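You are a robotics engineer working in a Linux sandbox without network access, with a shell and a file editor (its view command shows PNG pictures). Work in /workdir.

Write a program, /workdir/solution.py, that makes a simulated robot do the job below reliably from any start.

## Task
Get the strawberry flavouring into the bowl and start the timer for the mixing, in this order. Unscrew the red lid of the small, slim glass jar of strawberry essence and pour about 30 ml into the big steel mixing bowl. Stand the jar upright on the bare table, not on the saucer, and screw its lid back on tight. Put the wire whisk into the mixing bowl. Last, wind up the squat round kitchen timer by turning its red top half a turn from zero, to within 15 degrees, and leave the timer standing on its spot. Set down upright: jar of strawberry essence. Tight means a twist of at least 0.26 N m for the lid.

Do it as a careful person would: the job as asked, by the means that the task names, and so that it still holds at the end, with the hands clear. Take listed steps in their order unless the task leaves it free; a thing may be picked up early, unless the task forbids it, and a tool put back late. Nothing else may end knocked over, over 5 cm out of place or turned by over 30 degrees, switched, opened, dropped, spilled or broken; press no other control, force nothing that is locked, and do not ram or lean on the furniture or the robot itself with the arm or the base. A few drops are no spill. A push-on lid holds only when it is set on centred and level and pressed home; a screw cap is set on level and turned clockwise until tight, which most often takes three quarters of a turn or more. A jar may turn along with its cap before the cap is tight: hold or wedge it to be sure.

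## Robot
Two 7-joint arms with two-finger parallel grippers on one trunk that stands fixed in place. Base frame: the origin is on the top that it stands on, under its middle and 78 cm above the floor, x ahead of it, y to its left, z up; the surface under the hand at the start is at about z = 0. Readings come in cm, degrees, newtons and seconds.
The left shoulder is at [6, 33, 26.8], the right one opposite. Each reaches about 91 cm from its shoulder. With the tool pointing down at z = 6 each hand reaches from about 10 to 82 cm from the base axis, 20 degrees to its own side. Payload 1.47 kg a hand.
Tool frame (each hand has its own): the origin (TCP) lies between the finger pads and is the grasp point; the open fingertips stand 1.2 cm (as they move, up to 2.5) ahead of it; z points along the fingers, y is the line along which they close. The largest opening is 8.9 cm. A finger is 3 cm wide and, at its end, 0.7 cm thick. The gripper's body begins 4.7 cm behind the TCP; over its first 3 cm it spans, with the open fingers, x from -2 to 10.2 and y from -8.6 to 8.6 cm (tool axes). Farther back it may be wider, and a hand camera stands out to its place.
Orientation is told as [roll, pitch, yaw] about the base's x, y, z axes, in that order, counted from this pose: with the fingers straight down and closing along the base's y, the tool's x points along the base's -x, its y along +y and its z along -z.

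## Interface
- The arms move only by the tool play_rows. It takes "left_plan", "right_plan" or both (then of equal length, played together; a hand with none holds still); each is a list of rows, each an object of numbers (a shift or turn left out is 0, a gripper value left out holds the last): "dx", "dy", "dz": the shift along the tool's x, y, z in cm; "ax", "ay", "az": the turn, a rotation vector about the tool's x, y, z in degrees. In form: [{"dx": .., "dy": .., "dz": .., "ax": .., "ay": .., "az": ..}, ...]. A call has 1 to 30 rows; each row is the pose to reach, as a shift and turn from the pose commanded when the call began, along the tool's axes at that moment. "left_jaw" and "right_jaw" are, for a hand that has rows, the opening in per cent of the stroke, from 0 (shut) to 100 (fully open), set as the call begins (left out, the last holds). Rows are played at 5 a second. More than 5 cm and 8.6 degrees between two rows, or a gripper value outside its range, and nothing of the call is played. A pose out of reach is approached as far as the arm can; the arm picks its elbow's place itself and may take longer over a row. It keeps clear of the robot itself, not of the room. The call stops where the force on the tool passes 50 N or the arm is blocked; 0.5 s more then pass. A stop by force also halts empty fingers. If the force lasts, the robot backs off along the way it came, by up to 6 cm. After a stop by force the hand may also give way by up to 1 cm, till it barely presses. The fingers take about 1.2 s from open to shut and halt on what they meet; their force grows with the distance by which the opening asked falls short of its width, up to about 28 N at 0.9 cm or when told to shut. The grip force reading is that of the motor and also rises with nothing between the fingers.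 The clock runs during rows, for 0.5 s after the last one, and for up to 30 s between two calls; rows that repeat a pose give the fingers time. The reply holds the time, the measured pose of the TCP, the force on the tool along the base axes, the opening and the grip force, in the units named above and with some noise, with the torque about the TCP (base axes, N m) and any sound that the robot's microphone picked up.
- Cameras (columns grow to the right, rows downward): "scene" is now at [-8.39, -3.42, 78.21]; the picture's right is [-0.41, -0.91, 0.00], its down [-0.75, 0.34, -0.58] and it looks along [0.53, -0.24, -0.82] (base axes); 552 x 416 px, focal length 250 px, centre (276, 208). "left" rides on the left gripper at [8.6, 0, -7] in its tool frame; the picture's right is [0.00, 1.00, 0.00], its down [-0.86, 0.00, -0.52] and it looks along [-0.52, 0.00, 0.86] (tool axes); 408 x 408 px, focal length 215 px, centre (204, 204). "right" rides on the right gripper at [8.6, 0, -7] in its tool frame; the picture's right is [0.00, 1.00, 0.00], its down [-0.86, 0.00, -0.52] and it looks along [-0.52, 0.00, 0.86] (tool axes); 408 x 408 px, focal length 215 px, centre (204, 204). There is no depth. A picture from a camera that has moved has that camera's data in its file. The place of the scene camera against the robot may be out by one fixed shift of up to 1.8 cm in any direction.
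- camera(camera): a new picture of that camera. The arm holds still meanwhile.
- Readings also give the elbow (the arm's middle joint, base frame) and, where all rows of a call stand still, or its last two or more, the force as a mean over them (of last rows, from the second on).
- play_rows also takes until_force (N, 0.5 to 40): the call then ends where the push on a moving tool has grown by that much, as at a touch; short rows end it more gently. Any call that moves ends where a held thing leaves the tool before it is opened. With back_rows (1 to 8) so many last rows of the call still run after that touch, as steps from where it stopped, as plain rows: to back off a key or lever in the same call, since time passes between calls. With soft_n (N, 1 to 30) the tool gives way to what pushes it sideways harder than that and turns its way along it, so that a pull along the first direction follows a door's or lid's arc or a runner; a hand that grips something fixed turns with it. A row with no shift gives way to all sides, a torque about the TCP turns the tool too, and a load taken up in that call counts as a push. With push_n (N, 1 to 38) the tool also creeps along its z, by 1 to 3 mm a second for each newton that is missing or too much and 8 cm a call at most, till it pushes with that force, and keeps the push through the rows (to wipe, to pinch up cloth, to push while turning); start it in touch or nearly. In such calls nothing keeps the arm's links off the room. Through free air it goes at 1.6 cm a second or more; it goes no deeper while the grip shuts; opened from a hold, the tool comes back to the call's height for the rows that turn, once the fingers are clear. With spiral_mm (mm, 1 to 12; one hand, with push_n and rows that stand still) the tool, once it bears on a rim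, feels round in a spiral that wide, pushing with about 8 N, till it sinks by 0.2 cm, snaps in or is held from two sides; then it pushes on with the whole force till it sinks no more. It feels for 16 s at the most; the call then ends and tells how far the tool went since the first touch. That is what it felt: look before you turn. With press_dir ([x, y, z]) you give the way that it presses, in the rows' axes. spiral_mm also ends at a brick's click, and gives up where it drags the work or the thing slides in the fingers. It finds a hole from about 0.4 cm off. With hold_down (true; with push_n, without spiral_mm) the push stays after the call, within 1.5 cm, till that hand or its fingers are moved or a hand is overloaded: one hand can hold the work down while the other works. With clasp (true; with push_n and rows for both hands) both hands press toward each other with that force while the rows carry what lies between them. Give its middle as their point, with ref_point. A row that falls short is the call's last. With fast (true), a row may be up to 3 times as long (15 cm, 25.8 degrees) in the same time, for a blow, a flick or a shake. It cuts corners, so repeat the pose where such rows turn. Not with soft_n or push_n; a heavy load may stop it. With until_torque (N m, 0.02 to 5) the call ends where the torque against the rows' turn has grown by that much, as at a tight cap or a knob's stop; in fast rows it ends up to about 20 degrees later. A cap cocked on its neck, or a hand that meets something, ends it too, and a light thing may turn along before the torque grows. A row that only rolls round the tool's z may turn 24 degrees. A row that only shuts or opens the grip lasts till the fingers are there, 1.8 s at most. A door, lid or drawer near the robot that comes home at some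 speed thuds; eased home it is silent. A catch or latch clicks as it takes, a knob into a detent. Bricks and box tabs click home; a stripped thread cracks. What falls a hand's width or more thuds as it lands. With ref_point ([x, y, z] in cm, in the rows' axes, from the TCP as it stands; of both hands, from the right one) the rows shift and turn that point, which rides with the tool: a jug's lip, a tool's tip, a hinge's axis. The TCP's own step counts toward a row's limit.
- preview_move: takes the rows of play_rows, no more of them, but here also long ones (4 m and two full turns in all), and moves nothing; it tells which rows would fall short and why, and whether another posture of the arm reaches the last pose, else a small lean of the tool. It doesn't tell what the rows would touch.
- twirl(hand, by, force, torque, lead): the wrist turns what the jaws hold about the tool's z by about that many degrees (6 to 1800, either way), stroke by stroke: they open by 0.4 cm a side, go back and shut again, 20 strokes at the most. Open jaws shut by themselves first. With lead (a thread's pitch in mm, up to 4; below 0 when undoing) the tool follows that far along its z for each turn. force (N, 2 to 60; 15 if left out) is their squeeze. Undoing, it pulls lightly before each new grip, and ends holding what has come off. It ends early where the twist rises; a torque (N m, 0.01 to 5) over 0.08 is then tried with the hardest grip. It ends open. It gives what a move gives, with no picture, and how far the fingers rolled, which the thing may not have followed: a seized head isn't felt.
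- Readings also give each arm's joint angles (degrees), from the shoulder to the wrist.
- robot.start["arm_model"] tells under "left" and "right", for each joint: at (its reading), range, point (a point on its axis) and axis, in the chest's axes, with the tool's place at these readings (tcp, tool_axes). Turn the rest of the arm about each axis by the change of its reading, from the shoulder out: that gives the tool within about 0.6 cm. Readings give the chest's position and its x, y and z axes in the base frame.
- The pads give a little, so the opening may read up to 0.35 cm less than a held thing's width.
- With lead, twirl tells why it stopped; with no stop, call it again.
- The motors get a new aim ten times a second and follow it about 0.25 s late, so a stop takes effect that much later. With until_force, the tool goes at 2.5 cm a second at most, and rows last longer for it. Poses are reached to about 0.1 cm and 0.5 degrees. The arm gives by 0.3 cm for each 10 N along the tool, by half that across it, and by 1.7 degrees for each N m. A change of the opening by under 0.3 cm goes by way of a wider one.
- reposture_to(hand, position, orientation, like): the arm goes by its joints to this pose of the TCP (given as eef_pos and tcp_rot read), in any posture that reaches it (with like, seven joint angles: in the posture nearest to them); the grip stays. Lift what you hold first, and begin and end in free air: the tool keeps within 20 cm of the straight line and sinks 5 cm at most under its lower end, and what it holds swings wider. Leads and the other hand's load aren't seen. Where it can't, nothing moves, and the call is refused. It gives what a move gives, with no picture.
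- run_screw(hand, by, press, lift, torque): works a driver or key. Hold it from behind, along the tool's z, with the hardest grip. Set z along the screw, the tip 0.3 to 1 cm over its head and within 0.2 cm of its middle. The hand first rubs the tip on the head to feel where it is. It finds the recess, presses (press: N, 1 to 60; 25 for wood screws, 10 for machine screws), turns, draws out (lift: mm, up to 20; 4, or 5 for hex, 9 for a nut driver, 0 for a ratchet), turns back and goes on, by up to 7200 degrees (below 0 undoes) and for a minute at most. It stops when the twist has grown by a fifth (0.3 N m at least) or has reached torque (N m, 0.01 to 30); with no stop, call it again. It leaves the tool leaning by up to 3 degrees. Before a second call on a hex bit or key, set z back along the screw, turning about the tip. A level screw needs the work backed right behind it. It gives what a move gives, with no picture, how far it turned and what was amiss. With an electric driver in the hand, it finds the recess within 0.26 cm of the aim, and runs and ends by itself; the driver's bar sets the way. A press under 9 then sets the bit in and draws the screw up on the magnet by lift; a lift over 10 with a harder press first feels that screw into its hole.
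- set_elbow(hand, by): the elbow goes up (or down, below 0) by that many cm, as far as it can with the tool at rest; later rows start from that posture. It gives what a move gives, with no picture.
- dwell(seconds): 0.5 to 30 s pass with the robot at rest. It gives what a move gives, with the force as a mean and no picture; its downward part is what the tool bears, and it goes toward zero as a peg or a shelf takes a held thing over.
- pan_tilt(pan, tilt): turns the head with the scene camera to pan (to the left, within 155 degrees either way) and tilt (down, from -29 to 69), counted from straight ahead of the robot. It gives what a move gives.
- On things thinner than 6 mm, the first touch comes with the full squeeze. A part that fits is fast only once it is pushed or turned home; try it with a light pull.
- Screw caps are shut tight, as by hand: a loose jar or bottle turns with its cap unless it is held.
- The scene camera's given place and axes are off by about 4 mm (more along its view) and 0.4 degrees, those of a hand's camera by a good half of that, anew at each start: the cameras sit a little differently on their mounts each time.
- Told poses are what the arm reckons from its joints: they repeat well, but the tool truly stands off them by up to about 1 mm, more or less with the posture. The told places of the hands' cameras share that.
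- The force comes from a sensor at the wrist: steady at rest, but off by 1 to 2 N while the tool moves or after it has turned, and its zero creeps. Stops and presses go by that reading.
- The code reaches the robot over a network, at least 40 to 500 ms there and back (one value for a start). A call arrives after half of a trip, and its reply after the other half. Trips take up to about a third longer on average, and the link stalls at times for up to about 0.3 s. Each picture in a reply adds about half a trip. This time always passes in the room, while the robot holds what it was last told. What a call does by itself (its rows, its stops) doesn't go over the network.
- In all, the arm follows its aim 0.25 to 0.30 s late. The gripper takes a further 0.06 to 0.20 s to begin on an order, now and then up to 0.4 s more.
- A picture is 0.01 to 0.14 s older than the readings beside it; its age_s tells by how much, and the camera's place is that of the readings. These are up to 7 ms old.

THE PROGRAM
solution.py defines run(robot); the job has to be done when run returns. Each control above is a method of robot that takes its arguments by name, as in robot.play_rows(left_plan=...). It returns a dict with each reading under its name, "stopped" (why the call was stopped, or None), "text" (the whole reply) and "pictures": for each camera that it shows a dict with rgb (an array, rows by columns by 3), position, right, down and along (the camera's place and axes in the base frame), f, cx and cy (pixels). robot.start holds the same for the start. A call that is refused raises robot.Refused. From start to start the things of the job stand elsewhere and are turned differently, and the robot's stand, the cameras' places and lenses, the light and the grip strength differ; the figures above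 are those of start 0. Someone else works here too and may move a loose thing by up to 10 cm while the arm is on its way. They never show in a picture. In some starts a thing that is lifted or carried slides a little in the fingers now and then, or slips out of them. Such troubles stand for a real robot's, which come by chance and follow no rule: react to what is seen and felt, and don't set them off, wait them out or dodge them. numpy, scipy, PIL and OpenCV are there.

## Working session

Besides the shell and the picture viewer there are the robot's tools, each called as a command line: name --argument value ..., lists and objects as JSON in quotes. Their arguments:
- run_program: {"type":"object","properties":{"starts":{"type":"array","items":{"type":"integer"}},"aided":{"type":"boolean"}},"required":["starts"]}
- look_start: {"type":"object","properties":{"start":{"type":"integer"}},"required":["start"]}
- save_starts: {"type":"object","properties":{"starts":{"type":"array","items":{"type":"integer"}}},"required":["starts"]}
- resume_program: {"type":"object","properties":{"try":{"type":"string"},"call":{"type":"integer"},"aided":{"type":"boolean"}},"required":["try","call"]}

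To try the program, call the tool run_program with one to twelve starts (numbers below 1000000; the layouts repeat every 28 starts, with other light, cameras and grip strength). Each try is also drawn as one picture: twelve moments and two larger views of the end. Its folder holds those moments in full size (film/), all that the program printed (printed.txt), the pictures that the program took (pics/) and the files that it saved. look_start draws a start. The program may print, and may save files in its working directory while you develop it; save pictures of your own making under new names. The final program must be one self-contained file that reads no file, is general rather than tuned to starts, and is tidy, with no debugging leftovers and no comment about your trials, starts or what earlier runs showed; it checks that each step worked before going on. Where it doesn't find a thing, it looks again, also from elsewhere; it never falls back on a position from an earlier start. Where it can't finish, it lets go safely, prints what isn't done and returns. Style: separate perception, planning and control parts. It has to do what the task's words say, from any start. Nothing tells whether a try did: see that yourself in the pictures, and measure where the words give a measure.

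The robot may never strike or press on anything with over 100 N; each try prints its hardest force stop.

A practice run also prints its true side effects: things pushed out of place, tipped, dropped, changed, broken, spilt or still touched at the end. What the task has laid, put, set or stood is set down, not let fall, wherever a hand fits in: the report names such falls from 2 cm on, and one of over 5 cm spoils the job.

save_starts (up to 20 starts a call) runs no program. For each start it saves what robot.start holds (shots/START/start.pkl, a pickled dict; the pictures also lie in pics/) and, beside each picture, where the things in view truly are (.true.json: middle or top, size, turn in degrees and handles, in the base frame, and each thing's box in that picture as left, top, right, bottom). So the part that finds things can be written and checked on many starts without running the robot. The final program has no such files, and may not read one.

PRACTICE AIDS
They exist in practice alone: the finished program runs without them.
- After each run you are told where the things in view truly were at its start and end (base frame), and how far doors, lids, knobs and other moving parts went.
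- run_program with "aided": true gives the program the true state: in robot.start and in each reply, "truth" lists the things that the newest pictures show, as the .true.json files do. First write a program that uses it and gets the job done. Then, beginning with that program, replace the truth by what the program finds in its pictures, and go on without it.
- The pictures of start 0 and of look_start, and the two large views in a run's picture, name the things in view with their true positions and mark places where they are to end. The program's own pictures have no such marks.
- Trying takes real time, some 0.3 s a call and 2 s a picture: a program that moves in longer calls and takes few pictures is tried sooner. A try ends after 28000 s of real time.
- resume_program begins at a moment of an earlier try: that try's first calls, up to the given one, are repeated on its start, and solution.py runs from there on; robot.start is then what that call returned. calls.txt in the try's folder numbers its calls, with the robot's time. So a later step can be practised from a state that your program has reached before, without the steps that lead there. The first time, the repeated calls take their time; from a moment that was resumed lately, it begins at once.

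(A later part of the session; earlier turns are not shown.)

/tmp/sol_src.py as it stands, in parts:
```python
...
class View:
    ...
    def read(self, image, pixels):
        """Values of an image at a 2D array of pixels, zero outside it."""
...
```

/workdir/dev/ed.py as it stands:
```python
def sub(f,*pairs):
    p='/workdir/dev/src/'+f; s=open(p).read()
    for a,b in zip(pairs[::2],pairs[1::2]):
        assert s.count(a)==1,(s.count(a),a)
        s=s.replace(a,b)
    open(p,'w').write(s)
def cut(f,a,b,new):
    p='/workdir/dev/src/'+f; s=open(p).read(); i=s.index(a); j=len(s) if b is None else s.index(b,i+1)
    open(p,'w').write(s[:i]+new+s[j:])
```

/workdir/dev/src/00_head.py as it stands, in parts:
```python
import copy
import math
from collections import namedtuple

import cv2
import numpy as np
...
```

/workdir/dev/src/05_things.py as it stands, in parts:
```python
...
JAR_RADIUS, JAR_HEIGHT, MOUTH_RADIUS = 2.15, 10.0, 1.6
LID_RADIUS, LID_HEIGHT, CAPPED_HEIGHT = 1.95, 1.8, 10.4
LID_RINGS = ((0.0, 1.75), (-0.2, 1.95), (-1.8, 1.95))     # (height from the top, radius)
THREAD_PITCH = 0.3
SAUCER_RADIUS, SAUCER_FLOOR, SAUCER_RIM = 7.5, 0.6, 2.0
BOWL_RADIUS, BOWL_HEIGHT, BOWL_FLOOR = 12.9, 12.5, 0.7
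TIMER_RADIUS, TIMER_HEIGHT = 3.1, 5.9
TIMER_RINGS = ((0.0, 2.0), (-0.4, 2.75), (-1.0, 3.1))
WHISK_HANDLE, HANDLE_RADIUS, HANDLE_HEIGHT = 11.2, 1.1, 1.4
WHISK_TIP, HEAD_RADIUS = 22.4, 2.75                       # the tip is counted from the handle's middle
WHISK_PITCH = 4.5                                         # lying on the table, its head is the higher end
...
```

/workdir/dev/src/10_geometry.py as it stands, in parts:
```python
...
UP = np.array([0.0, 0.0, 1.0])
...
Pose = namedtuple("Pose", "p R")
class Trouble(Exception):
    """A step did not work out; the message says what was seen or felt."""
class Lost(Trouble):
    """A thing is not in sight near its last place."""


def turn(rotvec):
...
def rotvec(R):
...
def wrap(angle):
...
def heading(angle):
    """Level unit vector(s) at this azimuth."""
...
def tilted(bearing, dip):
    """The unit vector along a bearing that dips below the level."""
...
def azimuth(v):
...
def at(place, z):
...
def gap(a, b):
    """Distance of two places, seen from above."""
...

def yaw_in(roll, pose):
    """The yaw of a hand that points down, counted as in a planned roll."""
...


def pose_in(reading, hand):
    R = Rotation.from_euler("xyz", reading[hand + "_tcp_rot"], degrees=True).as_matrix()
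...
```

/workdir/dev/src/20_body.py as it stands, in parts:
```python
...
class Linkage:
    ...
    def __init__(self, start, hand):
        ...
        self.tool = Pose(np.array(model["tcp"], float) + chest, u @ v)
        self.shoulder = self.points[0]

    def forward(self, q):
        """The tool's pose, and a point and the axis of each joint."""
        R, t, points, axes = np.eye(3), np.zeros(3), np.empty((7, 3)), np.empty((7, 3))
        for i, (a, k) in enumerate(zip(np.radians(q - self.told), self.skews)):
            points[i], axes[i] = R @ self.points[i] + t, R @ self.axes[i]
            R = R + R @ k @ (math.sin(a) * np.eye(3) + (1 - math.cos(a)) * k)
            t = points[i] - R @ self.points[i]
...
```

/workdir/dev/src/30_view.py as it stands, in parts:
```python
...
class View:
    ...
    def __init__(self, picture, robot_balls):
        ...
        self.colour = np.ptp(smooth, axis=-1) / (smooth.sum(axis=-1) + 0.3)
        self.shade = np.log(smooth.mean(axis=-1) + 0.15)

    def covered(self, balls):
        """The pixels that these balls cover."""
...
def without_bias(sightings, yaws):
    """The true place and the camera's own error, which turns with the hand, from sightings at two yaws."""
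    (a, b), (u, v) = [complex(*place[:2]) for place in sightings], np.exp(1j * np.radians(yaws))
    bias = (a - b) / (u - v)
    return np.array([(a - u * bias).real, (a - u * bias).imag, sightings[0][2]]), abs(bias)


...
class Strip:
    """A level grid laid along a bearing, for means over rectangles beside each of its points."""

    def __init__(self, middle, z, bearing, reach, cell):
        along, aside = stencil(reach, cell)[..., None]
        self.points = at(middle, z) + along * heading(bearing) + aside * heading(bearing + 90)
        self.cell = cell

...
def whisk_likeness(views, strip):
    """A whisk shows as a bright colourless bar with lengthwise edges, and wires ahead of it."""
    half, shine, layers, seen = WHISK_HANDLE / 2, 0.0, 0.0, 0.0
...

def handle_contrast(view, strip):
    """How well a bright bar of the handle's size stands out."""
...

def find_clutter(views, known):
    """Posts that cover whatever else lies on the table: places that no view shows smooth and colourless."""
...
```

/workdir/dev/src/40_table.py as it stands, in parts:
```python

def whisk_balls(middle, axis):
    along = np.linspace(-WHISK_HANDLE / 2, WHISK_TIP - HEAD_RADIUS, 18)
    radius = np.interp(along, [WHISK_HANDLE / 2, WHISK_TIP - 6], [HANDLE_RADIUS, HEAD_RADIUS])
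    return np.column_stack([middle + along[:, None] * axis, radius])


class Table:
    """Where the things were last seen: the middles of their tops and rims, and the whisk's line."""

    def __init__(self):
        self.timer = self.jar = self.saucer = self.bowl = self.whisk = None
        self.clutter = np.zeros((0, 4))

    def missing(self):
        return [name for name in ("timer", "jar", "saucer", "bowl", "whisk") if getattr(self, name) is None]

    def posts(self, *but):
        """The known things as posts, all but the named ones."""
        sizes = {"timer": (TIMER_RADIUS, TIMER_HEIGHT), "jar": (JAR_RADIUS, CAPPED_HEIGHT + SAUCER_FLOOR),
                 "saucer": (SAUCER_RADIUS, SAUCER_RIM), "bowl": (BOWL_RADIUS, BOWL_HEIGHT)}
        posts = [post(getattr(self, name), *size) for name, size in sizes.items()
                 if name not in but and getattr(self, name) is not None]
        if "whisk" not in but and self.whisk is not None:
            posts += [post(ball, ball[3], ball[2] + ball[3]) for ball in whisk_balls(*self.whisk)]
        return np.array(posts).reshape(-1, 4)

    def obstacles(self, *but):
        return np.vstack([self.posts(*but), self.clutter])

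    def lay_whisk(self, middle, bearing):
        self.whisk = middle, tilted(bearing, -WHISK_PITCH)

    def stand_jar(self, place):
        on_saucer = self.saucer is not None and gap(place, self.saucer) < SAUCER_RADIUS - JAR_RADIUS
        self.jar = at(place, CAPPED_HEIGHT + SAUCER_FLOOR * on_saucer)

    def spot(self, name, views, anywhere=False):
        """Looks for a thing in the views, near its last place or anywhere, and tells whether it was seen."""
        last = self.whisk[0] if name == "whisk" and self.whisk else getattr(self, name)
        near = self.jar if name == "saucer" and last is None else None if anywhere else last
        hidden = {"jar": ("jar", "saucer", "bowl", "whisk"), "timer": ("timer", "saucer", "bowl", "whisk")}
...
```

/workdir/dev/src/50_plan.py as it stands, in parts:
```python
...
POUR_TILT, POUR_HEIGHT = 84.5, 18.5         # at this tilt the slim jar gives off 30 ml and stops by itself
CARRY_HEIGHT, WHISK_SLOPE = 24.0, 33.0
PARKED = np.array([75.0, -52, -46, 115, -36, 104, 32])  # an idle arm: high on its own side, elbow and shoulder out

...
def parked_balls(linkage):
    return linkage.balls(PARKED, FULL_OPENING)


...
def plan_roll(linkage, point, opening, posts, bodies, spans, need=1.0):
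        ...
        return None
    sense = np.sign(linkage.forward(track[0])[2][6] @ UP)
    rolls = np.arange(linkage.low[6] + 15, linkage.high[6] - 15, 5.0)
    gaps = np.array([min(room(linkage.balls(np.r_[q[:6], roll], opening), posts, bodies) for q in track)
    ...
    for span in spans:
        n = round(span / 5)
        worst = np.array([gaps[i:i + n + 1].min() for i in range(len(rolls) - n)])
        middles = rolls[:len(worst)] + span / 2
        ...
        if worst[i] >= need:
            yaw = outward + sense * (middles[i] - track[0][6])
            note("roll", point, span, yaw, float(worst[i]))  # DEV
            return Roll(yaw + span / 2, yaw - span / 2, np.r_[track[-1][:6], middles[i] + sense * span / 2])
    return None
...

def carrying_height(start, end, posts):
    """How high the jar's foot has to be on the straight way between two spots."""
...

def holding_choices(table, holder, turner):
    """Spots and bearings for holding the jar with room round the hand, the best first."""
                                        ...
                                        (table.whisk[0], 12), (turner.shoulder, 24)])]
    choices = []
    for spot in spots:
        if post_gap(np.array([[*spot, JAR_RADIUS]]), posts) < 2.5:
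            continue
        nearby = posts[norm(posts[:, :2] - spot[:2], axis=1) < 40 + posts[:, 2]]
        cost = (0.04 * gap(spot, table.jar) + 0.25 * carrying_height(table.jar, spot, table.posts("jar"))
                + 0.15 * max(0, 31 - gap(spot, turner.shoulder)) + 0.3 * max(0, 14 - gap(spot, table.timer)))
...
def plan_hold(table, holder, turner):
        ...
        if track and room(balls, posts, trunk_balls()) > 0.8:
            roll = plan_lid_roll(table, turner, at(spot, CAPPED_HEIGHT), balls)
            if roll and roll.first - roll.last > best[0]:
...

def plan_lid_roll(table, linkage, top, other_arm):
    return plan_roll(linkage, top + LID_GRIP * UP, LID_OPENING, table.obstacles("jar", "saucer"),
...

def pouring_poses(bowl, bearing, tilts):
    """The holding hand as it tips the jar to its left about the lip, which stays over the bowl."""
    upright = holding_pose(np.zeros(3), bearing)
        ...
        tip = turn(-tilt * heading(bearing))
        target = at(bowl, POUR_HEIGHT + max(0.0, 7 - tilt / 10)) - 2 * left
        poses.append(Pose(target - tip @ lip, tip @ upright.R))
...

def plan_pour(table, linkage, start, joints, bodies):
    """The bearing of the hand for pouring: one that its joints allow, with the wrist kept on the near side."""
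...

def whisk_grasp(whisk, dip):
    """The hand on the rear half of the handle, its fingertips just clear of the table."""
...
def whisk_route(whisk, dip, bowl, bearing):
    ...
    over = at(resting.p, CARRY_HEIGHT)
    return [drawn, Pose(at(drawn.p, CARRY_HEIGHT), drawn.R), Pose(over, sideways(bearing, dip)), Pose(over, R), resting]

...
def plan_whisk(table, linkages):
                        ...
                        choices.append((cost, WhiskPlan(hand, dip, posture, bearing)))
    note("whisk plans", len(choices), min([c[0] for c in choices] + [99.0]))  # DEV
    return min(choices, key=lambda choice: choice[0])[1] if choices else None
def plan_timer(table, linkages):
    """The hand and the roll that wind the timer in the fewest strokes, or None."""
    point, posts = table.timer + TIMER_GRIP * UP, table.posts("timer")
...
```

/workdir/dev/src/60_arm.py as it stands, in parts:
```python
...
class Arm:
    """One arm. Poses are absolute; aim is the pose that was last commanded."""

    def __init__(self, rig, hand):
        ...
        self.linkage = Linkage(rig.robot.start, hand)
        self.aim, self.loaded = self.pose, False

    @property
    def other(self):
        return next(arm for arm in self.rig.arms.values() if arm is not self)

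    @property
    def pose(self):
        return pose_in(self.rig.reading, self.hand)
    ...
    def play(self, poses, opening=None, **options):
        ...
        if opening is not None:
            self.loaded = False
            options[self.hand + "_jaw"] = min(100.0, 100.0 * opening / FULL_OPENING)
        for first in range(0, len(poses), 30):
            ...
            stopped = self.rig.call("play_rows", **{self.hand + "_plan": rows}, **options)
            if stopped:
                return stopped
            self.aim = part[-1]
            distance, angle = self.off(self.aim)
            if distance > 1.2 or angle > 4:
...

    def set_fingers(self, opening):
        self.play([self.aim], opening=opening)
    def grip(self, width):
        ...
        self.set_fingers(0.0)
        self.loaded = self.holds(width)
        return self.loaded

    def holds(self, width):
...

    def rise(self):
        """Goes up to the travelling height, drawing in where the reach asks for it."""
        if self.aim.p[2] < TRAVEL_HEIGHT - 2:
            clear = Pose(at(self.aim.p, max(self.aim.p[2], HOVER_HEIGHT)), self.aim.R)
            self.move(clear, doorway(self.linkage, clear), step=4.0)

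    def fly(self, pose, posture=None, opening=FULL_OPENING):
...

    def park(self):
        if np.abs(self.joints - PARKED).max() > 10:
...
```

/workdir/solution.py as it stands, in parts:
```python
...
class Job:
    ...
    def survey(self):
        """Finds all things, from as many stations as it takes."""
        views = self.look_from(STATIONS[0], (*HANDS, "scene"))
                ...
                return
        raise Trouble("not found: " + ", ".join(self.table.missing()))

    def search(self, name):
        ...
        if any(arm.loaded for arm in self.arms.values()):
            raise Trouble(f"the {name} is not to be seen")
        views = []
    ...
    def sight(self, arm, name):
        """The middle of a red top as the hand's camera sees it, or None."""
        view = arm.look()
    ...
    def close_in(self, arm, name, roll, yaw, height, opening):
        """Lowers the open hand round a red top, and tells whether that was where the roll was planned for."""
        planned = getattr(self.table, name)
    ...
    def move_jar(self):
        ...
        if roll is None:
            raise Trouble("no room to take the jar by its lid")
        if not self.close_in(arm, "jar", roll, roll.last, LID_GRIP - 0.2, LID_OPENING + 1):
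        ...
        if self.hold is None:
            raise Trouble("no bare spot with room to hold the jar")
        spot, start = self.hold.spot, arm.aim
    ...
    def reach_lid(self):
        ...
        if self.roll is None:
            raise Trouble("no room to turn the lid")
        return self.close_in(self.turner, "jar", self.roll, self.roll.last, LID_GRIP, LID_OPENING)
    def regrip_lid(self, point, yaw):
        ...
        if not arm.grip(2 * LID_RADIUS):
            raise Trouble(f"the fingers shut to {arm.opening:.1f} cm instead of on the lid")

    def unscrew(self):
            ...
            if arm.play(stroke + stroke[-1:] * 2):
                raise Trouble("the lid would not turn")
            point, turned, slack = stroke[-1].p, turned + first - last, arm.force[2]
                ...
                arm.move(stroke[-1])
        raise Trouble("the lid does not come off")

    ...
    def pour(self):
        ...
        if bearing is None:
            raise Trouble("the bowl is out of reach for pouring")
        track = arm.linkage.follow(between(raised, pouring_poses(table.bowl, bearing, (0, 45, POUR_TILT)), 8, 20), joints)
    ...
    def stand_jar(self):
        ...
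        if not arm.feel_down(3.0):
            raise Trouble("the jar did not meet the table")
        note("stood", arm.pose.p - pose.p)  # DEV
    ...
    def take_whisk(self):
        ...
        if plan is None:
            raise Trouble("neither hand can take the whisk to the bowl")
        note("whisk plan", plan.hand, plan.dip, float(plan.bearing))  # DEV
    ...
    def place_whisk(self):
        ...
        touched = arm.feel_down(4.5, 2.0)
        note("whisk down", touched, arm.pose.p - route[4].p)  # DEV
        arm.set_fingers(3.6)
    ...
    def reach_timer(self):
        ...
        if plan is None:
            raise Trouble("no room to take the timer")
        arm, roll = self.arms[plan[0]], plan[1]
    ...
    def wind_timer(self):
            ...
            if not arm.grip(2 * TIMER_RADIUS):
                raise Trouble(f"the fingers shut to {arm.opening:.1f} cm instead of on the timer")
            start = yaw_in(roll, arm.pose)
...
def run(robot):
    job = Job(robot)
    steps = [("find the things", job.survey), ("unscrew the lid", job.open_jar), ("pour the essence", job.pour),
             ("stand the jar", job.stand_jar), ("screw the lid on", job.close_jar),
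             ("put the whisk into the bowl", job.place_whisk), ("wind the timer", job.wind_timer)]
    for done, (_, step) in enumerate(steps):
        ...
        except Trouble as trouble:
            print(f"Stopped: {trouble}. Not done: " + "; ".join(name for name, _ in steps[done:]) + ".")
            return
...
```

View /tmp/m.png

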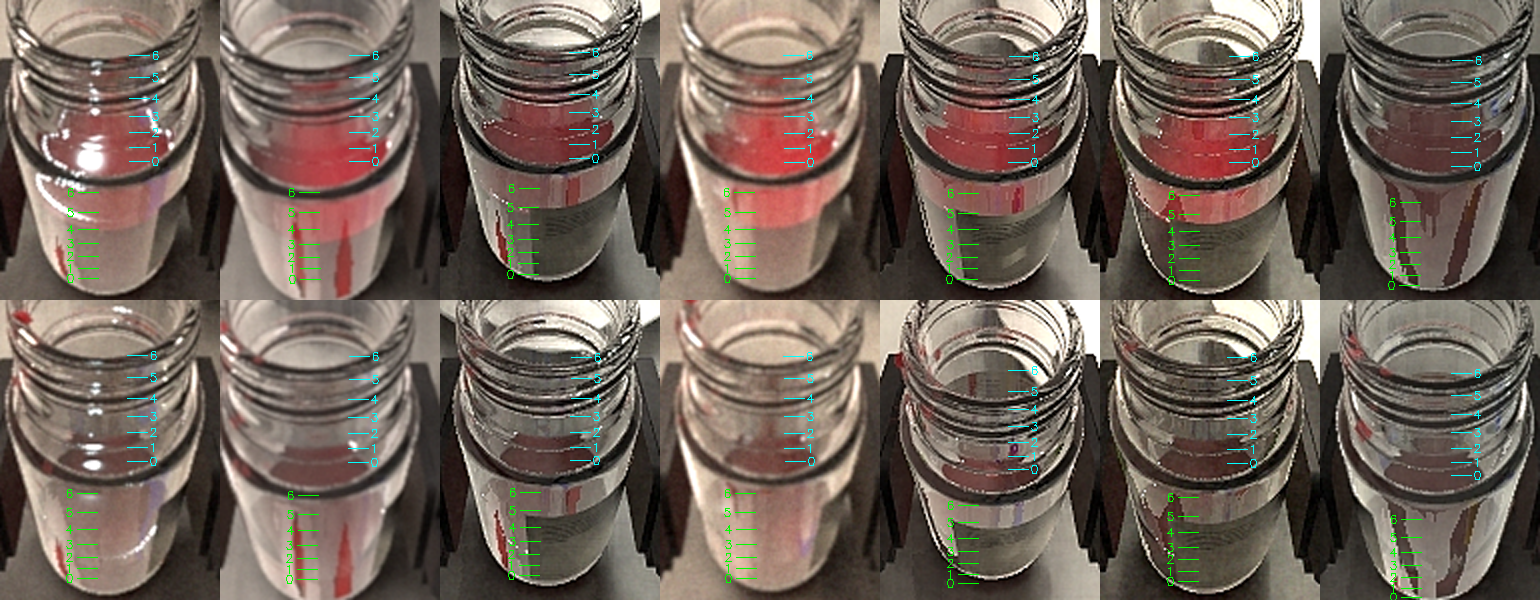

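```bash
cd /workdir; for d in runs/013_* runs/014_*; do echo "${d: -2} $(awk '/STEP pour/,0' $d/log.txt | grep '\. rim' | sed 's/.*rim 12.90//; s/12.5\]/]/' | awk '{printf "%s %s %s %.2f/%.2f  ", $1,$2,$3,$(NF-1),$NF}') true $(grep 'T bowl' $d/log.txt | tail -1 | cut -c11-)"; done; rm -f /tmp/m.png;  python dev/pics.py 4 0.7 014_70:74,82,138,147,137,140,146 014_78:78
```

```text
56 [ 53.5 -16.7 0.41/0.20  [ 54.2 -16.8 0.50/0.24   true  [54.0, -16.1, 6.3] -90.0 0
58 [ 57.1 -15.1 0.44/0.20  [ 57. -15.2 0.53/0.24   true  [56.7, -15.0, 6.3] -90.0 0
61 [ 59.5 -16.7 0.35/0.19  [ 59.4 -17.2 0.47/0.19   true  [59.0, -16.3, 6.3] -90.0 0
67 [ 57.5 -21.5 0.42/0.20  [ 57.8 -22.4 0.43/0.19   true  [58.6, -21.4, 6.3] -76.0 0
68 [ 53.9 -19.9 0.40/0.22  [ 54.2 -20.8 0.53/0.21   true  [54.1, -21.6, 6.3] -88.0 0
69 [ 67.1 -20.7 0.35/0.24   true  [68.0, -21.2, 6.3] 0.0 0
70 [ 54.3 -17.1 0.48/0.22  [ 54.2 -17.6 0.56/0.21   true  [54.0, -17.9, 6.3] -90.0 0
71 [ 55.9 -20.3 0.42/0.23  [ 56.2 -21.2 0.53/0.26   true  [55.4, -21.4, 6.3] -173.0 0
72 [ 54.3 -17.9 0.36/0.20  [ 54.6 -18.8 0.55/0.22   true  [54.0, -18.6, 6.3] -90.0 0
73 [ 62.7 -18.3 0.44/0.21  [ 63.4 -18.4 0.47/0.22   true  [63.5, -17.7, 6.3] 101.0 0
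74 [ 59.5 -16.3 0.39/0.22  [ 59.8 -16.8 0.55/0.19   true  [58.9, -16.6, 6.3] -85.0 0
75 [ 59.9 -21.5 0.42/0.21  [ 60.2 -22. 0.40/0.22   true  [60.9, -22.2, 6.3] -90.0 0
76  true  [70.8, -7.1, 6.3] -83.0 0
77 [ 68.7 -11.1 0.43/0.24   true  [69.3, -12.0, 6.3] 29.0 0
78 [ 59.1 -17.5 0.34/0.19   true  [59.0, -16.6, 6.3] -90.0 0
79 [ 56.3 -13.5 0.42/0.21   true  [56.3, -13.3, 6.3] -7.0 0
```

View /tmp/m.png

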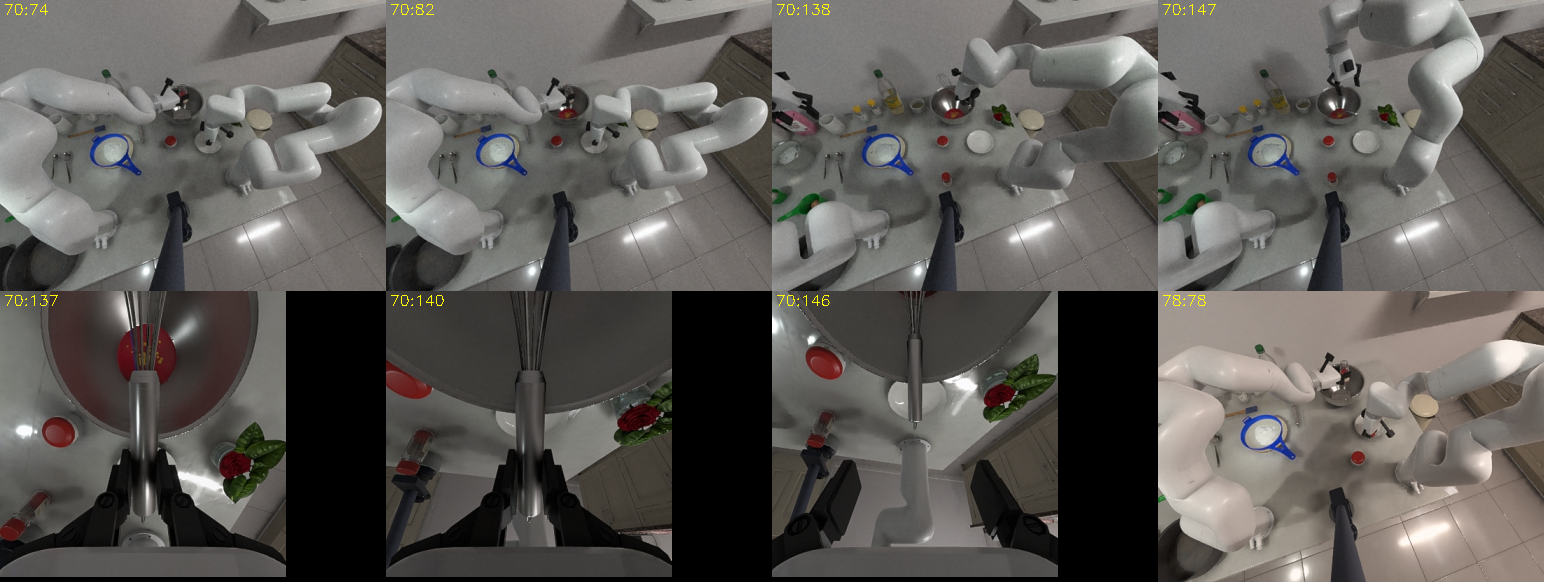

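```bash
cd /workdir; grep -c "" dev/src/*.py | tr '\n' ' '; grep -n "def swivel\|def press\|def settle" dev/src/60_arm.py
```

```text
dev/src/00_head.py:10 dev/src/01_dev.py:7 dev/src/05_things.py:15 dev/src/10_geometry.py:99 dev/src/20_body.py:133 dev/src/30_view.py:261 dev/src/40_table.py:64 dev/src/50_plan.py:235 dev/src/60_arm.py:168 dev/src/70_job.py:355 79:    def swivel(self, roll, yaw, point):
88:    def press(self, force):
```

```bash
cd /workdir; rm -f /tmp/m.png; for s in 70 73 74 68; do t=$(awk '/STEP wind/,0' runs/014_start$s/log.txt | grep pic | sed -n 3p | cut -d' ' -f1); a="$a 014_$s:$t@104,60,304,260"; done; python dev/pics.py 4 1.7 $a
python - <<'EOF'
import re,glob,numpy as np
for d in sorted(glob.glob('/workdir/runs/014_*')):
    log=open(d+'/log.txt').read()
    m=re.search(r'hold \[(.*?)\]',log)
    spot=np.array(m[1].split(),float)
    f=re.findall(r'pic left\n(?:    T.*\n)*  \. fit top \[(.*?)\] (\S+) (\S+) (\d+)',log.split('STEP wind')[0])
    c=re.findall(r'centred \w+ \[.*?\] (\S+)',log)
    print(d[-2:],[(round(float(np.hypot(*(np.array(x[0].split(),float)-spot)[:2])),2),x[1],x[3]) for x in f],c)
EOF
```

```text
68 [(0.14, '-0.10', '43'), (0.13, '-0.05', '43'), (0.2, '-0.05', '41')] ['0.11', '0.09', '0.26']
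69 [(0.06, '-0.07', '43'), (0.09, '-0.08', '43'), (0.13, '-0.08', '41')] ['0.13', '0.22']
70 [(0.24, '-0.13', '43'), (0.25, '-0.12', '43'), (0.16, '-0.11', '41')] ['0.13', '0.10', '0.21']
71 [(0.06, '-0.03', '43'), (0.34, '0.04', '43'), (0.37, '0.04', '41')] ['0.33', '0.32', '0.16']
72 [(0.06, '-0.15', '43'), (0.23, '-0.14', '43'), (0.12, '-0.12', '41')] ['0.08', '0.08', '0.23']
73 [(0.01, '-0.08', '43'), (0.06, '-0.06', '43'), (0.13, '-0.04', '41')] ['0.30', '0.30', '0.25']
74 [(0.17, '-0.13', '43'), (0.14, '-0.12', '43'), (0.12, '-0.11', '41')] ['0.22', '0.19', '0.16']
75 [(0.39, '-0.13', '43'), (0.59, '-0.17', '43'), (0.38, '-0.18', '41')] ['0.23', '0.19']
76 [] ['0.05']
77 [(0.21, '-0.09', '43'), (0.2, '-0.07', '43'), (0.12, '-0.06', '41')] ['0.18', '0.18']
78 [(0.12, '-0.08', '43'), (0.2, '-0.03', '35')] ['0.06', '0.06']
79 [(0.13, '-0.10', '43'), (0.09, '-0.08', '43'), (0.09, '-0.07', '41')] ['0.20', '0.23']
```

View /tmp/m.png

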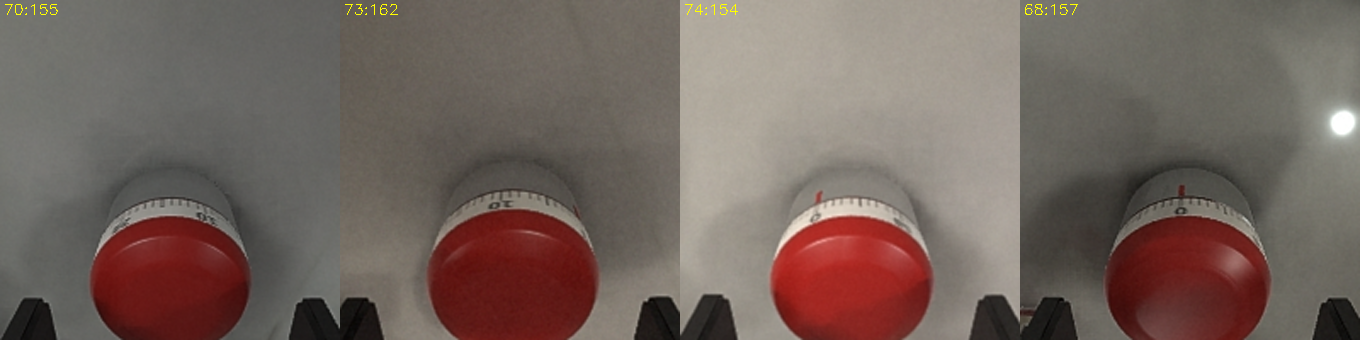

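```bash
cd /workdir/dev && cp -r src /tmp/src_before_rework && cat > /tmp/e2.py <<'EOF'
import sys; sys.path.insert(0,'/workdir/dev')
from ed import sub, cut
# ---- things, geometry, body
sub('05_things.py','THREAD_PITCH = 0.3\n','THREAD_PITCH, LOOSE_LID = 0.3, 0.25                       # a loose lid sits this much higher than a tight one\n')
sub('10_geometry.py','''    """A thing is not in sight near its last place."""
''','''    """A thing is not at its last place, and has to be looked for."""


class Slipped(Lost):
    """A thing has left the fingers that held it."""
''')
cut('10_geometry.py','def yaw_in(','def pose_in(','')
sub('20_body.py','''        self.shoulder = self.points[0]
''','''        self.shoulder = self.points[0]
        self.sense = -np.sign(self.axes[6] @ self.tool.R[:, 2])

    def yaw(self, pose, q):
        """The yaw of a hand that points down, counted on with the last joint so that it does not wrap."""
        near = azimuth(pose.p - self.shoulder) + 180 + self.sense * q[6]
        return near + wrap(azimuth(pose.R[:, 1]) - 90 - near)
''')
# ---- perception
sub('30_view.py',
'''        self.shade = np.log(smooth.mean(axis=-1) + 0.15)
''','''        self.shade = np.log(smooth.mean(axis=-1) + 0.15)
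        self.detail = self.shade - cv2.GaussianBlur(self.shade, (0, 0), 3.0)
''',
'''    """The true place and the camera's own error, which turns with the hand, from sightings at two yaws."""
    (a, b), (u, v) = [complex(*place[:2]) for place in sightings], np.exp(1j * np.radians(yaws))
    bias = (a - b) / (u - v)
    return np.array([(a - u * bias).real, (a - u * bias).imag, sightings[0][2]]), abs(bias)
''','''    """From sightings at two yaws: the true place, and the camera's own error, which turns with the hand."""
    first, second = (turn(UP * yaw)[:2, :2] for yaw in yaws)
    bias = at(np.linalg.solve(first - second, (sightings[0] - sightings[1])[:2]), 0.0)
    return sightings[0] - turn(UP * yaws[0]) @ bias, bias


def red_share(view, points):
    """The share of a 2D array of points that looks red."""
    return float((view.flat(view.redness, points)[0] > 0.12).mean())


def lid_share(view, jar, height):
    """How much of the near side of a lid on this jar is seen at this height."""
    side = heading(azimuth(view.eye - jar) + np.linspace(-65, 65, 27)) * LID_RADIUS
    return red_share(view, np.array([at(jar, height + dz) + side for dz in (-0.15, 0.0, 0.15)]))


def puddle_share(view, bowl):
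    """How much of the bowl's floor is red."""
    return red_share(view, sheet(around(bowl, 3.0), BOWL_FLOOR, 0.3))


def neck_patterns(view, mouths):
    """What the glass of the open jar's rim and thread looks like, for each supposed middle of its mouth."""
    toward = azimuth(view.eye - mouths.mean(axis=0))
    wall = [heading(toward + np.linspace(-80, 80, 25)) * MOUTH_RADIUS + z * UP for z in np.arange(-1.6, 0, 0.07)]
    rim = [heading(toward + np.linspace(0, 360, 50)) * (MOUTH_RADIUS + dr) for dr in np.arange(-0.4, 0.3, 0.1)]
    patterns = view.read(view.detail, view.pixels(mouths[:, None] + np.vstack(wall + rim)))
    patterns -= patterns.mean(axis=1, keepdims=True)
    return patterns / (norm(patterns, axis=1, keepdims=True) + 1e-6)


def find_neck(view, pattern, near):
    """The middle of the mouth whose neck once showed this pattern, or None."""
    for reach, cell in ((2.5, 0.08), (0.15, 0.02)):
        mouths = sheet(around(near, reach), JAR_HEIGHT, cell).reshape(-1, 3)
        near, score = peak(neck_patterns(view, mouths) @ pattern, mouths)
    note("neck", near, score)  # DEV
    return near if score > 0.35 else None
''',
'''    """A level grid laid along a bearing, for means over rectangles beside each of its points."""

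    def __init__(self, middle, z, bearing, reach, cell):
        along, aside = stencil(reach, cell)[..., None]
        self.points = at(middle, z) + along * heading(bearing) + aside * heading(bearing + 90)
''','''    """A grid laid along a direction, for means over rectangles beside each of its points."""

    def __init__(self, middle, bearing, dip, reach, cell):
        along, aside = stencil(reach, cell)[..., None]
        self.points = middle + along * tilted(bearing, dip) + aside * heading(bearing + 90)
''',
'"""A whisk shows as a bright colourless bar','"""From afar, a whisk shows as a bright colourless bar')
cut('30_view.py','def handle_contrast(','def find_clutter(','''def handle_likeness(view, strip):
    """From close by, the round steel handle shows as strong lengthwise streaks that end at its rear."""
    half, width = WHISK_HANDLE / 2, (-0.8, 0.8)
    streaks, wires = (-edge_lines(view, strip.points, strip.cell, faint)[0] for faint in (0.7, 0.15))
    gaudy, _ = view.flat(np.clip((view.colour - 0.06) / 0.08, 0, 1), strip.points)
    body = np.sqrt(np.clip([strip.mean(streaks, span, width) for span in ((-half, 0), (0, half))], 0, 1).prod(axis=0))
    flanks = sum(strip.mean(streaks, (-half, half), side) for side in ((-2.4, -1.2), (1.2, 2.4)))
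    end = strip.mean(streaks, (-half, 2.5 - half), width) - strip.mean(streaks, (-2.5 - half, -half), width)
    ahead = np.clip(strip.mean(wires, (half + 1, half + 7), (-1.3, 1.3)) / 0.2, 0, 1)
    return (body + (end - flanks) / 2) * ahead - strip.mean(gaudy, (-half, half), width)


def best_strip(measure, middle, reach, cell, bearings, dip=0.0):
    """The place, score and bearing at which a measure of strips is highest."""
    found = []
    for bearing in bearings:
        strip = Strip(middle, bearing, dip, reach + WHISK_HANDLE + 5, cell)
        inside = within(strip.points, TABLE) & ~within(strip.points, TABLE, [(middle, reach)])
        found.append((*peak(np.where(inside, measure(strip), -1), strip.points), bearing))
    return max(found, key=lambda match: match[1])


def find_whisk(views):
    """The middle of the whisk's handle and the bearing of its head, anywhere on the table, or None."""
    measure = partial(whisk_likeness, views)
    place, score, bearing = best_strip(measure, at((40, 0), HANDLE_HEIGHT), 55, 0.35, range(0, 360, 8))
    note("whisk", place, bearing, score)  # DEV
    if score < 0.9:
        return None
    place, _, bearing = best_strip(measure, place, 2.0, 0.2, bearing + np.arange(-6, 7, 2))
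    return place, wrap(bearing)


def fit_whisk(view, near, dip=0.0):
    """The middle of the whisk's handle and the bearing of its head in a close view, or None."""
    measure = partial(handle_likeness, view)
    place, score, bearing = best_strip(measure, near, REACH, 0.2, range(0, 360, 8), dip)
    note("whisk fit", place, bearing, score)  # DEV
    if score < 0.22:
        return None
    place, _, bearing = best_strip(measure, place, 1.5, 0.1, bearing + np.arange(-6, 7), dip)
    return place, wrap(bearing)


''')
sub('00_head.py','from collections import namedtuple\n','from collections import namedtuple\nfrom functools import partial\n')
open('/workdir/dev/src/40_table.py','w').write('''

def whisk_balls(middle, axis):
    along = np.linspace(-WHISK_HANDLE / 2, WHISK_TIP - HEAD_RADIUS, 18)
    radius = np.interp(along, [WHISK_HANDLE / 2, WHISK_TIP - 6], [HANDLE_RADIUS, HEAD_RADIUS])
    return np.column_stack([middle + along[:, None] * axis, radius])


class Table:
    """Where the things were last seen: the middles of their tops and rims, and the whisk's line.

    The lid has a place of its own only while it lies on the table.
    """

    SIZES = {"timer": (TIMER_RADIUS, TIMER_HEIGHT), "jar": (JAR_RADIUS, CAPPED_HEIGHT + SAUCER_FLOOR),
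             "lid": (LID_RADIUS, LID_HEIGHT), "saucer": (SAUCER_RADIUS, SAUCER_RIM),
             "bowl": (BOWL_RADIUS, BOWL_HEIGHT)}

    def __init__(self):
        self.timer = self.jar = self.lid = self.saucer = self.bowl = self.whisk = None
        self.clutter = np.zeros((0, 4))

    def missing(self):
        return [name for name in ("timer", "jar", "saucer", "bowl", "whisk") if getattr(self, name) is None]

    def posts(self, *but):
        """The known things as posts, all but the named ones."""
        posts = [post(getattr(self, name), *size) for name, size in self.SIZES.items()
                 if name not in but and getattr(self, name) is not None]
        if "whisk" not in but and self.whisk is not None:
            posts += [post(ball, ball[3], ball[2] + ball[3]) for ball in whisk_balls(*self.whisk)]
        return np.array(posts).reshape(-1, 4)

    def obstacles(self, *but):
        return np.vstack([self.posts(*but), self.clutter])

    def put(self, name, place):
        """Takes note of a round thing's place. The jar stands higher on the saucer than beside it."""
        setattr(self, name, at(place, self.SIZES[name][1]))
        if self.jar is not None:
            on_saucer = self.saucer is not None and gap(self.jar, self.saucer) < SAUCER_RADIUS - JAR_RADIUS
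            self.jar = at(self.jar, CAPPED_HEIGHT + SAUCER_FLOOR * on_saucer)

    def find(self, name, views, near):
        """The place of a round thing in the views, or None. Things that it could be taken for are masked."""
        radius, height = self.SIZES[name]
        if name in ("bowl", "saucer"):
            return find_rim([view.without(self.posts(name)) for view in views], height, radius, near)
        views = [view.without(self.posts(name, "saucer", "bowl", "whisk")) for view in views]
        if name == "timer":
            return find_red_top(views, height - 0.6, radius - 0.1, near)
        return find_red_top(views, near[2] if name == "jar" and near is not None else height, LID_RADIUS, near)

    def spot(self, name, views, anywhere=False):
        """Looks for a thing in the views, near its last place or anywhere, and tells whether it was seen."""
        if name == "whisk":
            views = [view.without(self.posts(name, "saucer")) for view in views]
            found = find_whisk(views) if anywhere else fit_whisk(views[0], self.whisk[0])
            if found is not None:
                self.whisk = found[0], tilted(found[1], -WHISK_PITCH)
        else:
            near = self.jar if name == "saucer" else None if anywhere else getattr(self, name)
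            found = self.find(name, views, near)
            if found is not None:
                self.put(name, found)
        return found is not None

    def refresh(self, views, *names):
        """Takes note of things that have been moved. One that is not seen is taken to be where it was."""
        for name in names:
            found = self.find(name, views, getattr(self, name))
            if found is not None and gap(found, getattr(self, name)) > 3.0:
                note("MOVED", name, found)  # DEV
                self.put(name, found)
''')
# ---- planning
sub('50_plan.py',
'''    return linkage.balls(PARKED, FULL_OPENING)
''','''    """A parked arm, with the margin that the robot keeps round it."""
    return linkage.balls(PARKED, FULL_OPENING) + [0, 0, 0, 2.2]
''',
'''    sense = np.sign(linkage.forward(track[0])[2][6] @ UP)
''','',
'''            yaw = outward + sense * (middles[i] - track[0][6])
''','''            yaw = outward + linkage.sense * (middles[i] - track[0][6])
''',
'middles[i] + sense * span / 2]','middles[i] + linkage.sense * span / 2]',
'''        n = round(span / 5)
''','''        n = span // 5
''',
'0.25 * carrying_height(table.jar, spot, table.posts("jar"))','0.25 * carrying_way(table.jar, spot, known)[:, 2].max()',
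'''    choices = []
    for spot in spots:
        if post_gap(np.array([[*spot''','''    known, choices = table.posts("jar"), []
    for spot in spots:
        if post_gap(np.array([[*spot''',
'plan_lid_roll(table, turner, at(spot, CAPPED_HEIGHT), balls)','plan_lid_roll(table, "jar", turner, balls, at(spot, CAPPED_HEIGHT))',
'''max(0.0, 7 - tilt / 10)) - 2 * left''','''max(0.0, 14 * math.cos(math.radians(tilt)) - 4)) - 2 * left''',
'''    """The holding hand as it tips the jar to its left about the lip, which stays over the bowl."""''',
'''    """The holding hand as it tips the jar to its left, with the lip over the bowl and the foot above its rim."""''',
'''    return [drawn, Pose(at(drawn.p, CARRY_HEIGHT), drawn.R), Pose(over''','''    raised = Pose(at(drawn.p - 3 * heading(azimuth(axis)), CARRY_HEIGHT), drawn.R)
    return [drawn, raised, Pose(over''')
cut('50_plan.py','def carrying_height(','def holding_choices(','''def carrying_way(start, end, posts):
    """Places of the jar's foot on the straight way between two spots, just above whatever is under it."""
    way = np.linspace(at(start, 0), at(end, 0), 2 + int(gap(start, end)))
    near = norm(way[:, None, :2] - posts[:, :2], axis=-1) < posts[:, 2] + JAR_RADIUS + 2.5
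    return way + UP * (1.2 + (near * posts[:, 3]).max(axis=1, keepdims=True))


''')
cut('50_plan.py','def plan_lid_roll(','def pouring_poses(','''def plan_lid_roll(table, name, linkage, other_arm, top=None):
    """The roll for a hand on the lid, be that on the jar or on the table; or None."""
    point = (getattr(table, name) if top is None else top) + LID_GRIP * UP
    spans = (90, 75, 65, 55, 45, 35) if name == "jar" else (270, 180, 120, 90, 60, 35)
    return plan_roll(linkage, point, LID_OPENING, table.obstacles(name), np.vstack([other_arm, trunk_balls()]), spans)


def plan_lid_spot(table, linkage, start, joints, other_arm):
    """A bare spot on which the hand can lay the lid without turning, and take it again; or None."""
    spots = sheet((12, 52, -40, 6), 0.0, 2.0).reshape(-1, 3)
    posts, bodies, choices = table.obstacles(), np.vstack([other_arm, trunk_balls()]), []
    for spot in spots[within(spots, TABLE, [(linkage.shoulder, 24), (table.timer, 10), (table.jar, 10)])]:
        pose = Pose(at(spot, LID_HEIGHT + LID_GRIP), start.R)
        hand = placed(hand_balls(LID_OPENING + 1), pose)
        free = min(post_gap(hand, posts), ball_gap(hand, bodies) - 3)
        if free > 1.0:
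            choices.append((0.1 * gap(spot, start.p) + 0.1 * max(0, 30 - gap(spot, linkage.shoulder))
                            - min(free, 5.0), pose))
    for _, pose in sorted(choices, key=lambda choice: choice[0])[:30]:
        track = linkage.follow(between(start, [Pose(at(pose.p, start.p[2]), pose.R), pose], 4, 10), joints)
        gaps = [ball_gap(linkage.balls(q, LID_OPENING), bodies) for q in track or []]
        if gaps and min(gaps) > 0.8 and plan_lid_roll(table, "lid", linkage, other_arm, at(pose.p, LID_HEIGHT)):
            return pose
    return None


def watching_pose(linkage, bowl):
    """The right hand beside and above the bowl, where its camera sees the rim and the floor."""
    return doorway(linkage, Pose(at(bowl, 38) + [-6, -20, 0], downward(75)))


''')
cut('50_plan.py','def plan_pour(','def whisk_grasp(','''def plan_pour(table, linkage, start, joints, other_arm):
    """The bearing of the hand for pouring: one that its joints allow, with the wrist on the near side; or None."""
    posts, bodies, choices = table.obstacles("jar", "bowl"), np.vstack([other_arm, trunk_balls()]), []
    for bearing in range(-120, -29, 5):
        track = linkage.follow(between(start, pouring_poses(table.bowl, bearing, (0, 35, 70, POUR_TILT + 3)), 6, 15),
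                               joints)
        if track is not None:
            bend = min(q[5] for q in track)
            free = min(room(linkage.balls(q, 2 * JAR_RADIUS), posts, bodies) for q in track)
            if free > 2 and bend > 20:
                swing = max(-70 - bearing, 0.1 * (bearing + 70))
                choices.append((max(0, 50 - bend) + swing + 5 * max(0, 5 - free), bearing))
    note("pour", sorted(choices)[:2])  # DEV
    return min(choices)[1] if choices else None


''')
# ---- arms
sub('60_arm.py',
'''    """One arm. Poses are absolute; aim is the pose that was last commanded."""''',
'''    """One arm. Poses are absolute; aim is the pose that was last commanded, load the width of what is held."""''',
'self.aim, self.loaded = self.pose, False','self.aim, self.load = self.pose, 0.0',
'''    @property
    def opening(self):''','''    @property
    def yaw(self):
        return self.linkage.yaw(self.pose, self.joints)

    @property
    def opening(self):''',
'            self.loaded = False\n','            self.load = 0.0\n',
'''            if stopped:
                return stopped
            self.aim = part[-1]
''','''            if self.opening < self.load / 2:
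                self.load = 0.0
                raise Slipped(f"the {self.hand} hand lost what it held")
            if stopped:
                return stopped
            self.aim = part[-1]
''',
'''        self.loaded = self.holds(width)
        return self.loaded
''','''        self.load = width if self.holds(width) else 0.0
        return self.holds(width)
''',
'''    def park(self):''','''    def let_go(self):
        """Sets down what the hand still holds, opens the fingers and rises."""
        if self.load:
            self.feel_down(self.aim.p[2])
        self.set_fingers(self.opening + 3)
        self.rise()

    def park(self):''',
'''    def set_fingers(self''','''    def feel_round(self, width):
        """Presses what the hand holds into a fit that is up to width cm off."""
        self.play([self.aim] * 2, push_n=8, spiral_mm=10 * width)
        self.aim = self.pose

    def set_fingers(self''')
cut('60_arm.py','    def swivel(','    def press(','''    def swivel(self, yaw, point):
        """Rolls the open hand, which points down, to a yaw, and then sets it at the point."""
        by = yaw - self.linkage.yaw(self.aim, self.joints)
        spins = np.linspace(0, by, 1 + math.ceil(abs(by) / 20))
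        poses = [Pose(self.aim.p, self.aim.R @ turn(-spin * UP)) for spin in spins]
        stopped = self.play(poses[1:] + between(poses[-1], [Pose(point, downward(yaw))] * 2, 2, 7))
        if stopped:
            raise Trouble(f"the {self.hand} hand could not roll ({stopped})")

    def carry(self, point, yaw):
        """Takes a hand that points down to a point, and rolls it to a yaw on the way."""
        way = zip(np.linspace(self.aim.p, point, 4), np.linspace(self.yaw, yaw, 4))
        self.move(*[Pose(place, downward(angle)) for place, angle in way][1:], step=1.5)

''')
EOF
python /tmp/e2.py && cat > src/70_job.py <<'EOF'

# ---------------------------------------------------------------- control: the job

STATIONS = [                          # where the hands look from
    {"left": ((22, 20, 38), downward(0)), "right": ((22, -20, 38), downward(0))},
    {"left": ((52, 14, 38), sideways(-10, 82)), "right": ((54, -18, 38), sideways(10, 82))},
    {"left": ((58, 20, 38), sideways(0, 68)), "right": ((44, -24, 38), sideways(50, 80))},
    {"left": ((36, 16, 38), downward(90)), "right": ((36, -16, 38), downward(-90))},
]
RINGS = {"jar": LID_RINGS, "lid": LID_RINGS, "timer": TIMER_RINGS}
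ATTEMPTS = 5
SNUG, TIGHT_ENOUGH, TIGHT = 0.16, 0.3, 0.42     # twists on the lid
WINDING, WINDING_PUSH = 182.5, 12.0             # the push keeps the timer's base from turning along


class Job:
    """The left hand holds the jar and pours, the right one turns the lid; either takes the whisk and the timer."""

    def __init__(self, robot):
        self.rig, self.table = Rig(robot), Table()
        self.arms = self.rig.arms
        self.holder, self.turner = self.arms["left"], self.arms["right"]
        self.linkages = {hand: arm.linkage for hand, arm in self.arms.items()}
        self.hold = self.roll = self.neck = None

    def insist(self, name, step):
        """Repeats a step that gives nothing, or loses its thing, until it has worked."""
        for _ in range(ATTEMPTS):
            try:
                result = step()
                if result:
                    return result
            except Lost as loss:
                note("LOST", loss)  # DEV
                if not self.search(name):
                    raise Trouble(f"the {name} is not to be seen") from loss
        raise Trouble(f"{ATTEMPTS} attempts with the {name} did not work out")

    def give_up(self):
        """Sets down what the hands hold and takes them away."""
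        steps = [self.turner.let_go, self.turner.park, self.holder.let_go]
        if self.holder.load and self.neck is not None and self.holder.aim.p[2] > BOWL_HEIGHT:
            steps.insert(2, self.lower_jar)
        for step in steps:
            with contextlib.suppress(Trouble):
                step()

    # ------------------------------------------------ looking

    def look_from(self, station):
        """Views from the head and from the free hands, as far as these can get to the station."""
        free = [arm for arm in self.arms.values() if not arm.load]
        for arm in free:
            place, R = station[arm.hand]
            with contextlib.suppress(Trouble):
                arm.fly(Pose(np.array(place, float), R))
        return [self.rig.look(camera) for camera in [arm.hand for arm in free] + ["scene"] * (station is STATIONS[0])]

    def survey(self):
        """Finds all things, from as many stations as it takes."""
        views = self.look_from(STATIONS[0])
        for station in STATIONS[1:]:
            views += self.look_from(station)
            for name in self.table.missing():
                self.table.spot(name, views, anywhere=True)
            if not self.table.missing():
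                robot = [post(linkage.shoulder, 8, 0) for linkage in self.linkages.values()] + [post((0, 0), 6, 0)]
                self.table.clutter = find_clutter(views, np.vstack([self.table.posts(), robot]))
                return
        raise Trouble("not found: " + ", ".join(self.table.missing()))

    def search(self, name):
        """Looks all over the table for a thing that is not where it was, and tells whether it was seen."""
        for arm in self.arms.values():
            if not arm.load:
                arm.park()
        views = self.look_from(STATIONS[0])
        for station in STATIONS[1:]:
            views += self.look_from(station)
            if self.table.spot(name, views, anywhere=True):
                return True
        return False

    def sight(self, arm, name):
        """The middle of a red top as the hand's camera sees it, or None."""
        view = arm.look()
        top = fit_red_top(view, getattr(self.table, name), RINGS[name])
        if top is None:
            rough = self.table.find(name, [view], getattr(self.table, name))
            if rough is not None:
                top = fit_red_top(view, at(rough, getattr(self.table, name)[2]), RINGS[name])
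        return top

    def close_in(self, arm, name, roll, yaw, height, opening):
        """Lowers the open hand round a red top, and tells whether that was where the roll was planned for."""
        planned, sightings = getattr(self.table, name), {}
        above, span = at(planned, HOVER_HEIGHT), min(roll.first - roll.last, 90)
        arm.fly(Pose(above, downward(roll.first)), roll.posture, opening)
        for share in (0, 1, 0.5):
            if len(sightings) < 2:
                arm.swivel(roll.first - share * span, above)
                if (seen := self.sight(arm, name)) is not None:
                    sightings[arm.yaw] = seen
        if len(sightings) < 2:
            raise Lost(f"the {name} is not where it was")
        top, bias = without_bias(list(sightings.values()), list(sightings))
        note("centred", name, top, bias)  # DEV
        self.table.put(name, top if norm(bias) < 1.0 else seen)
        if norm(bias) > 1.0 or gap(top, planned) > 1.5:
            return False
        arm.swivel(yaw, top + (height + 3) * UP)
        seen = self.sight(arm, name)
        if seen is not None: note("residual", float(gap(seen, top + turn(yaw * UP) @ bias)))  # DEV
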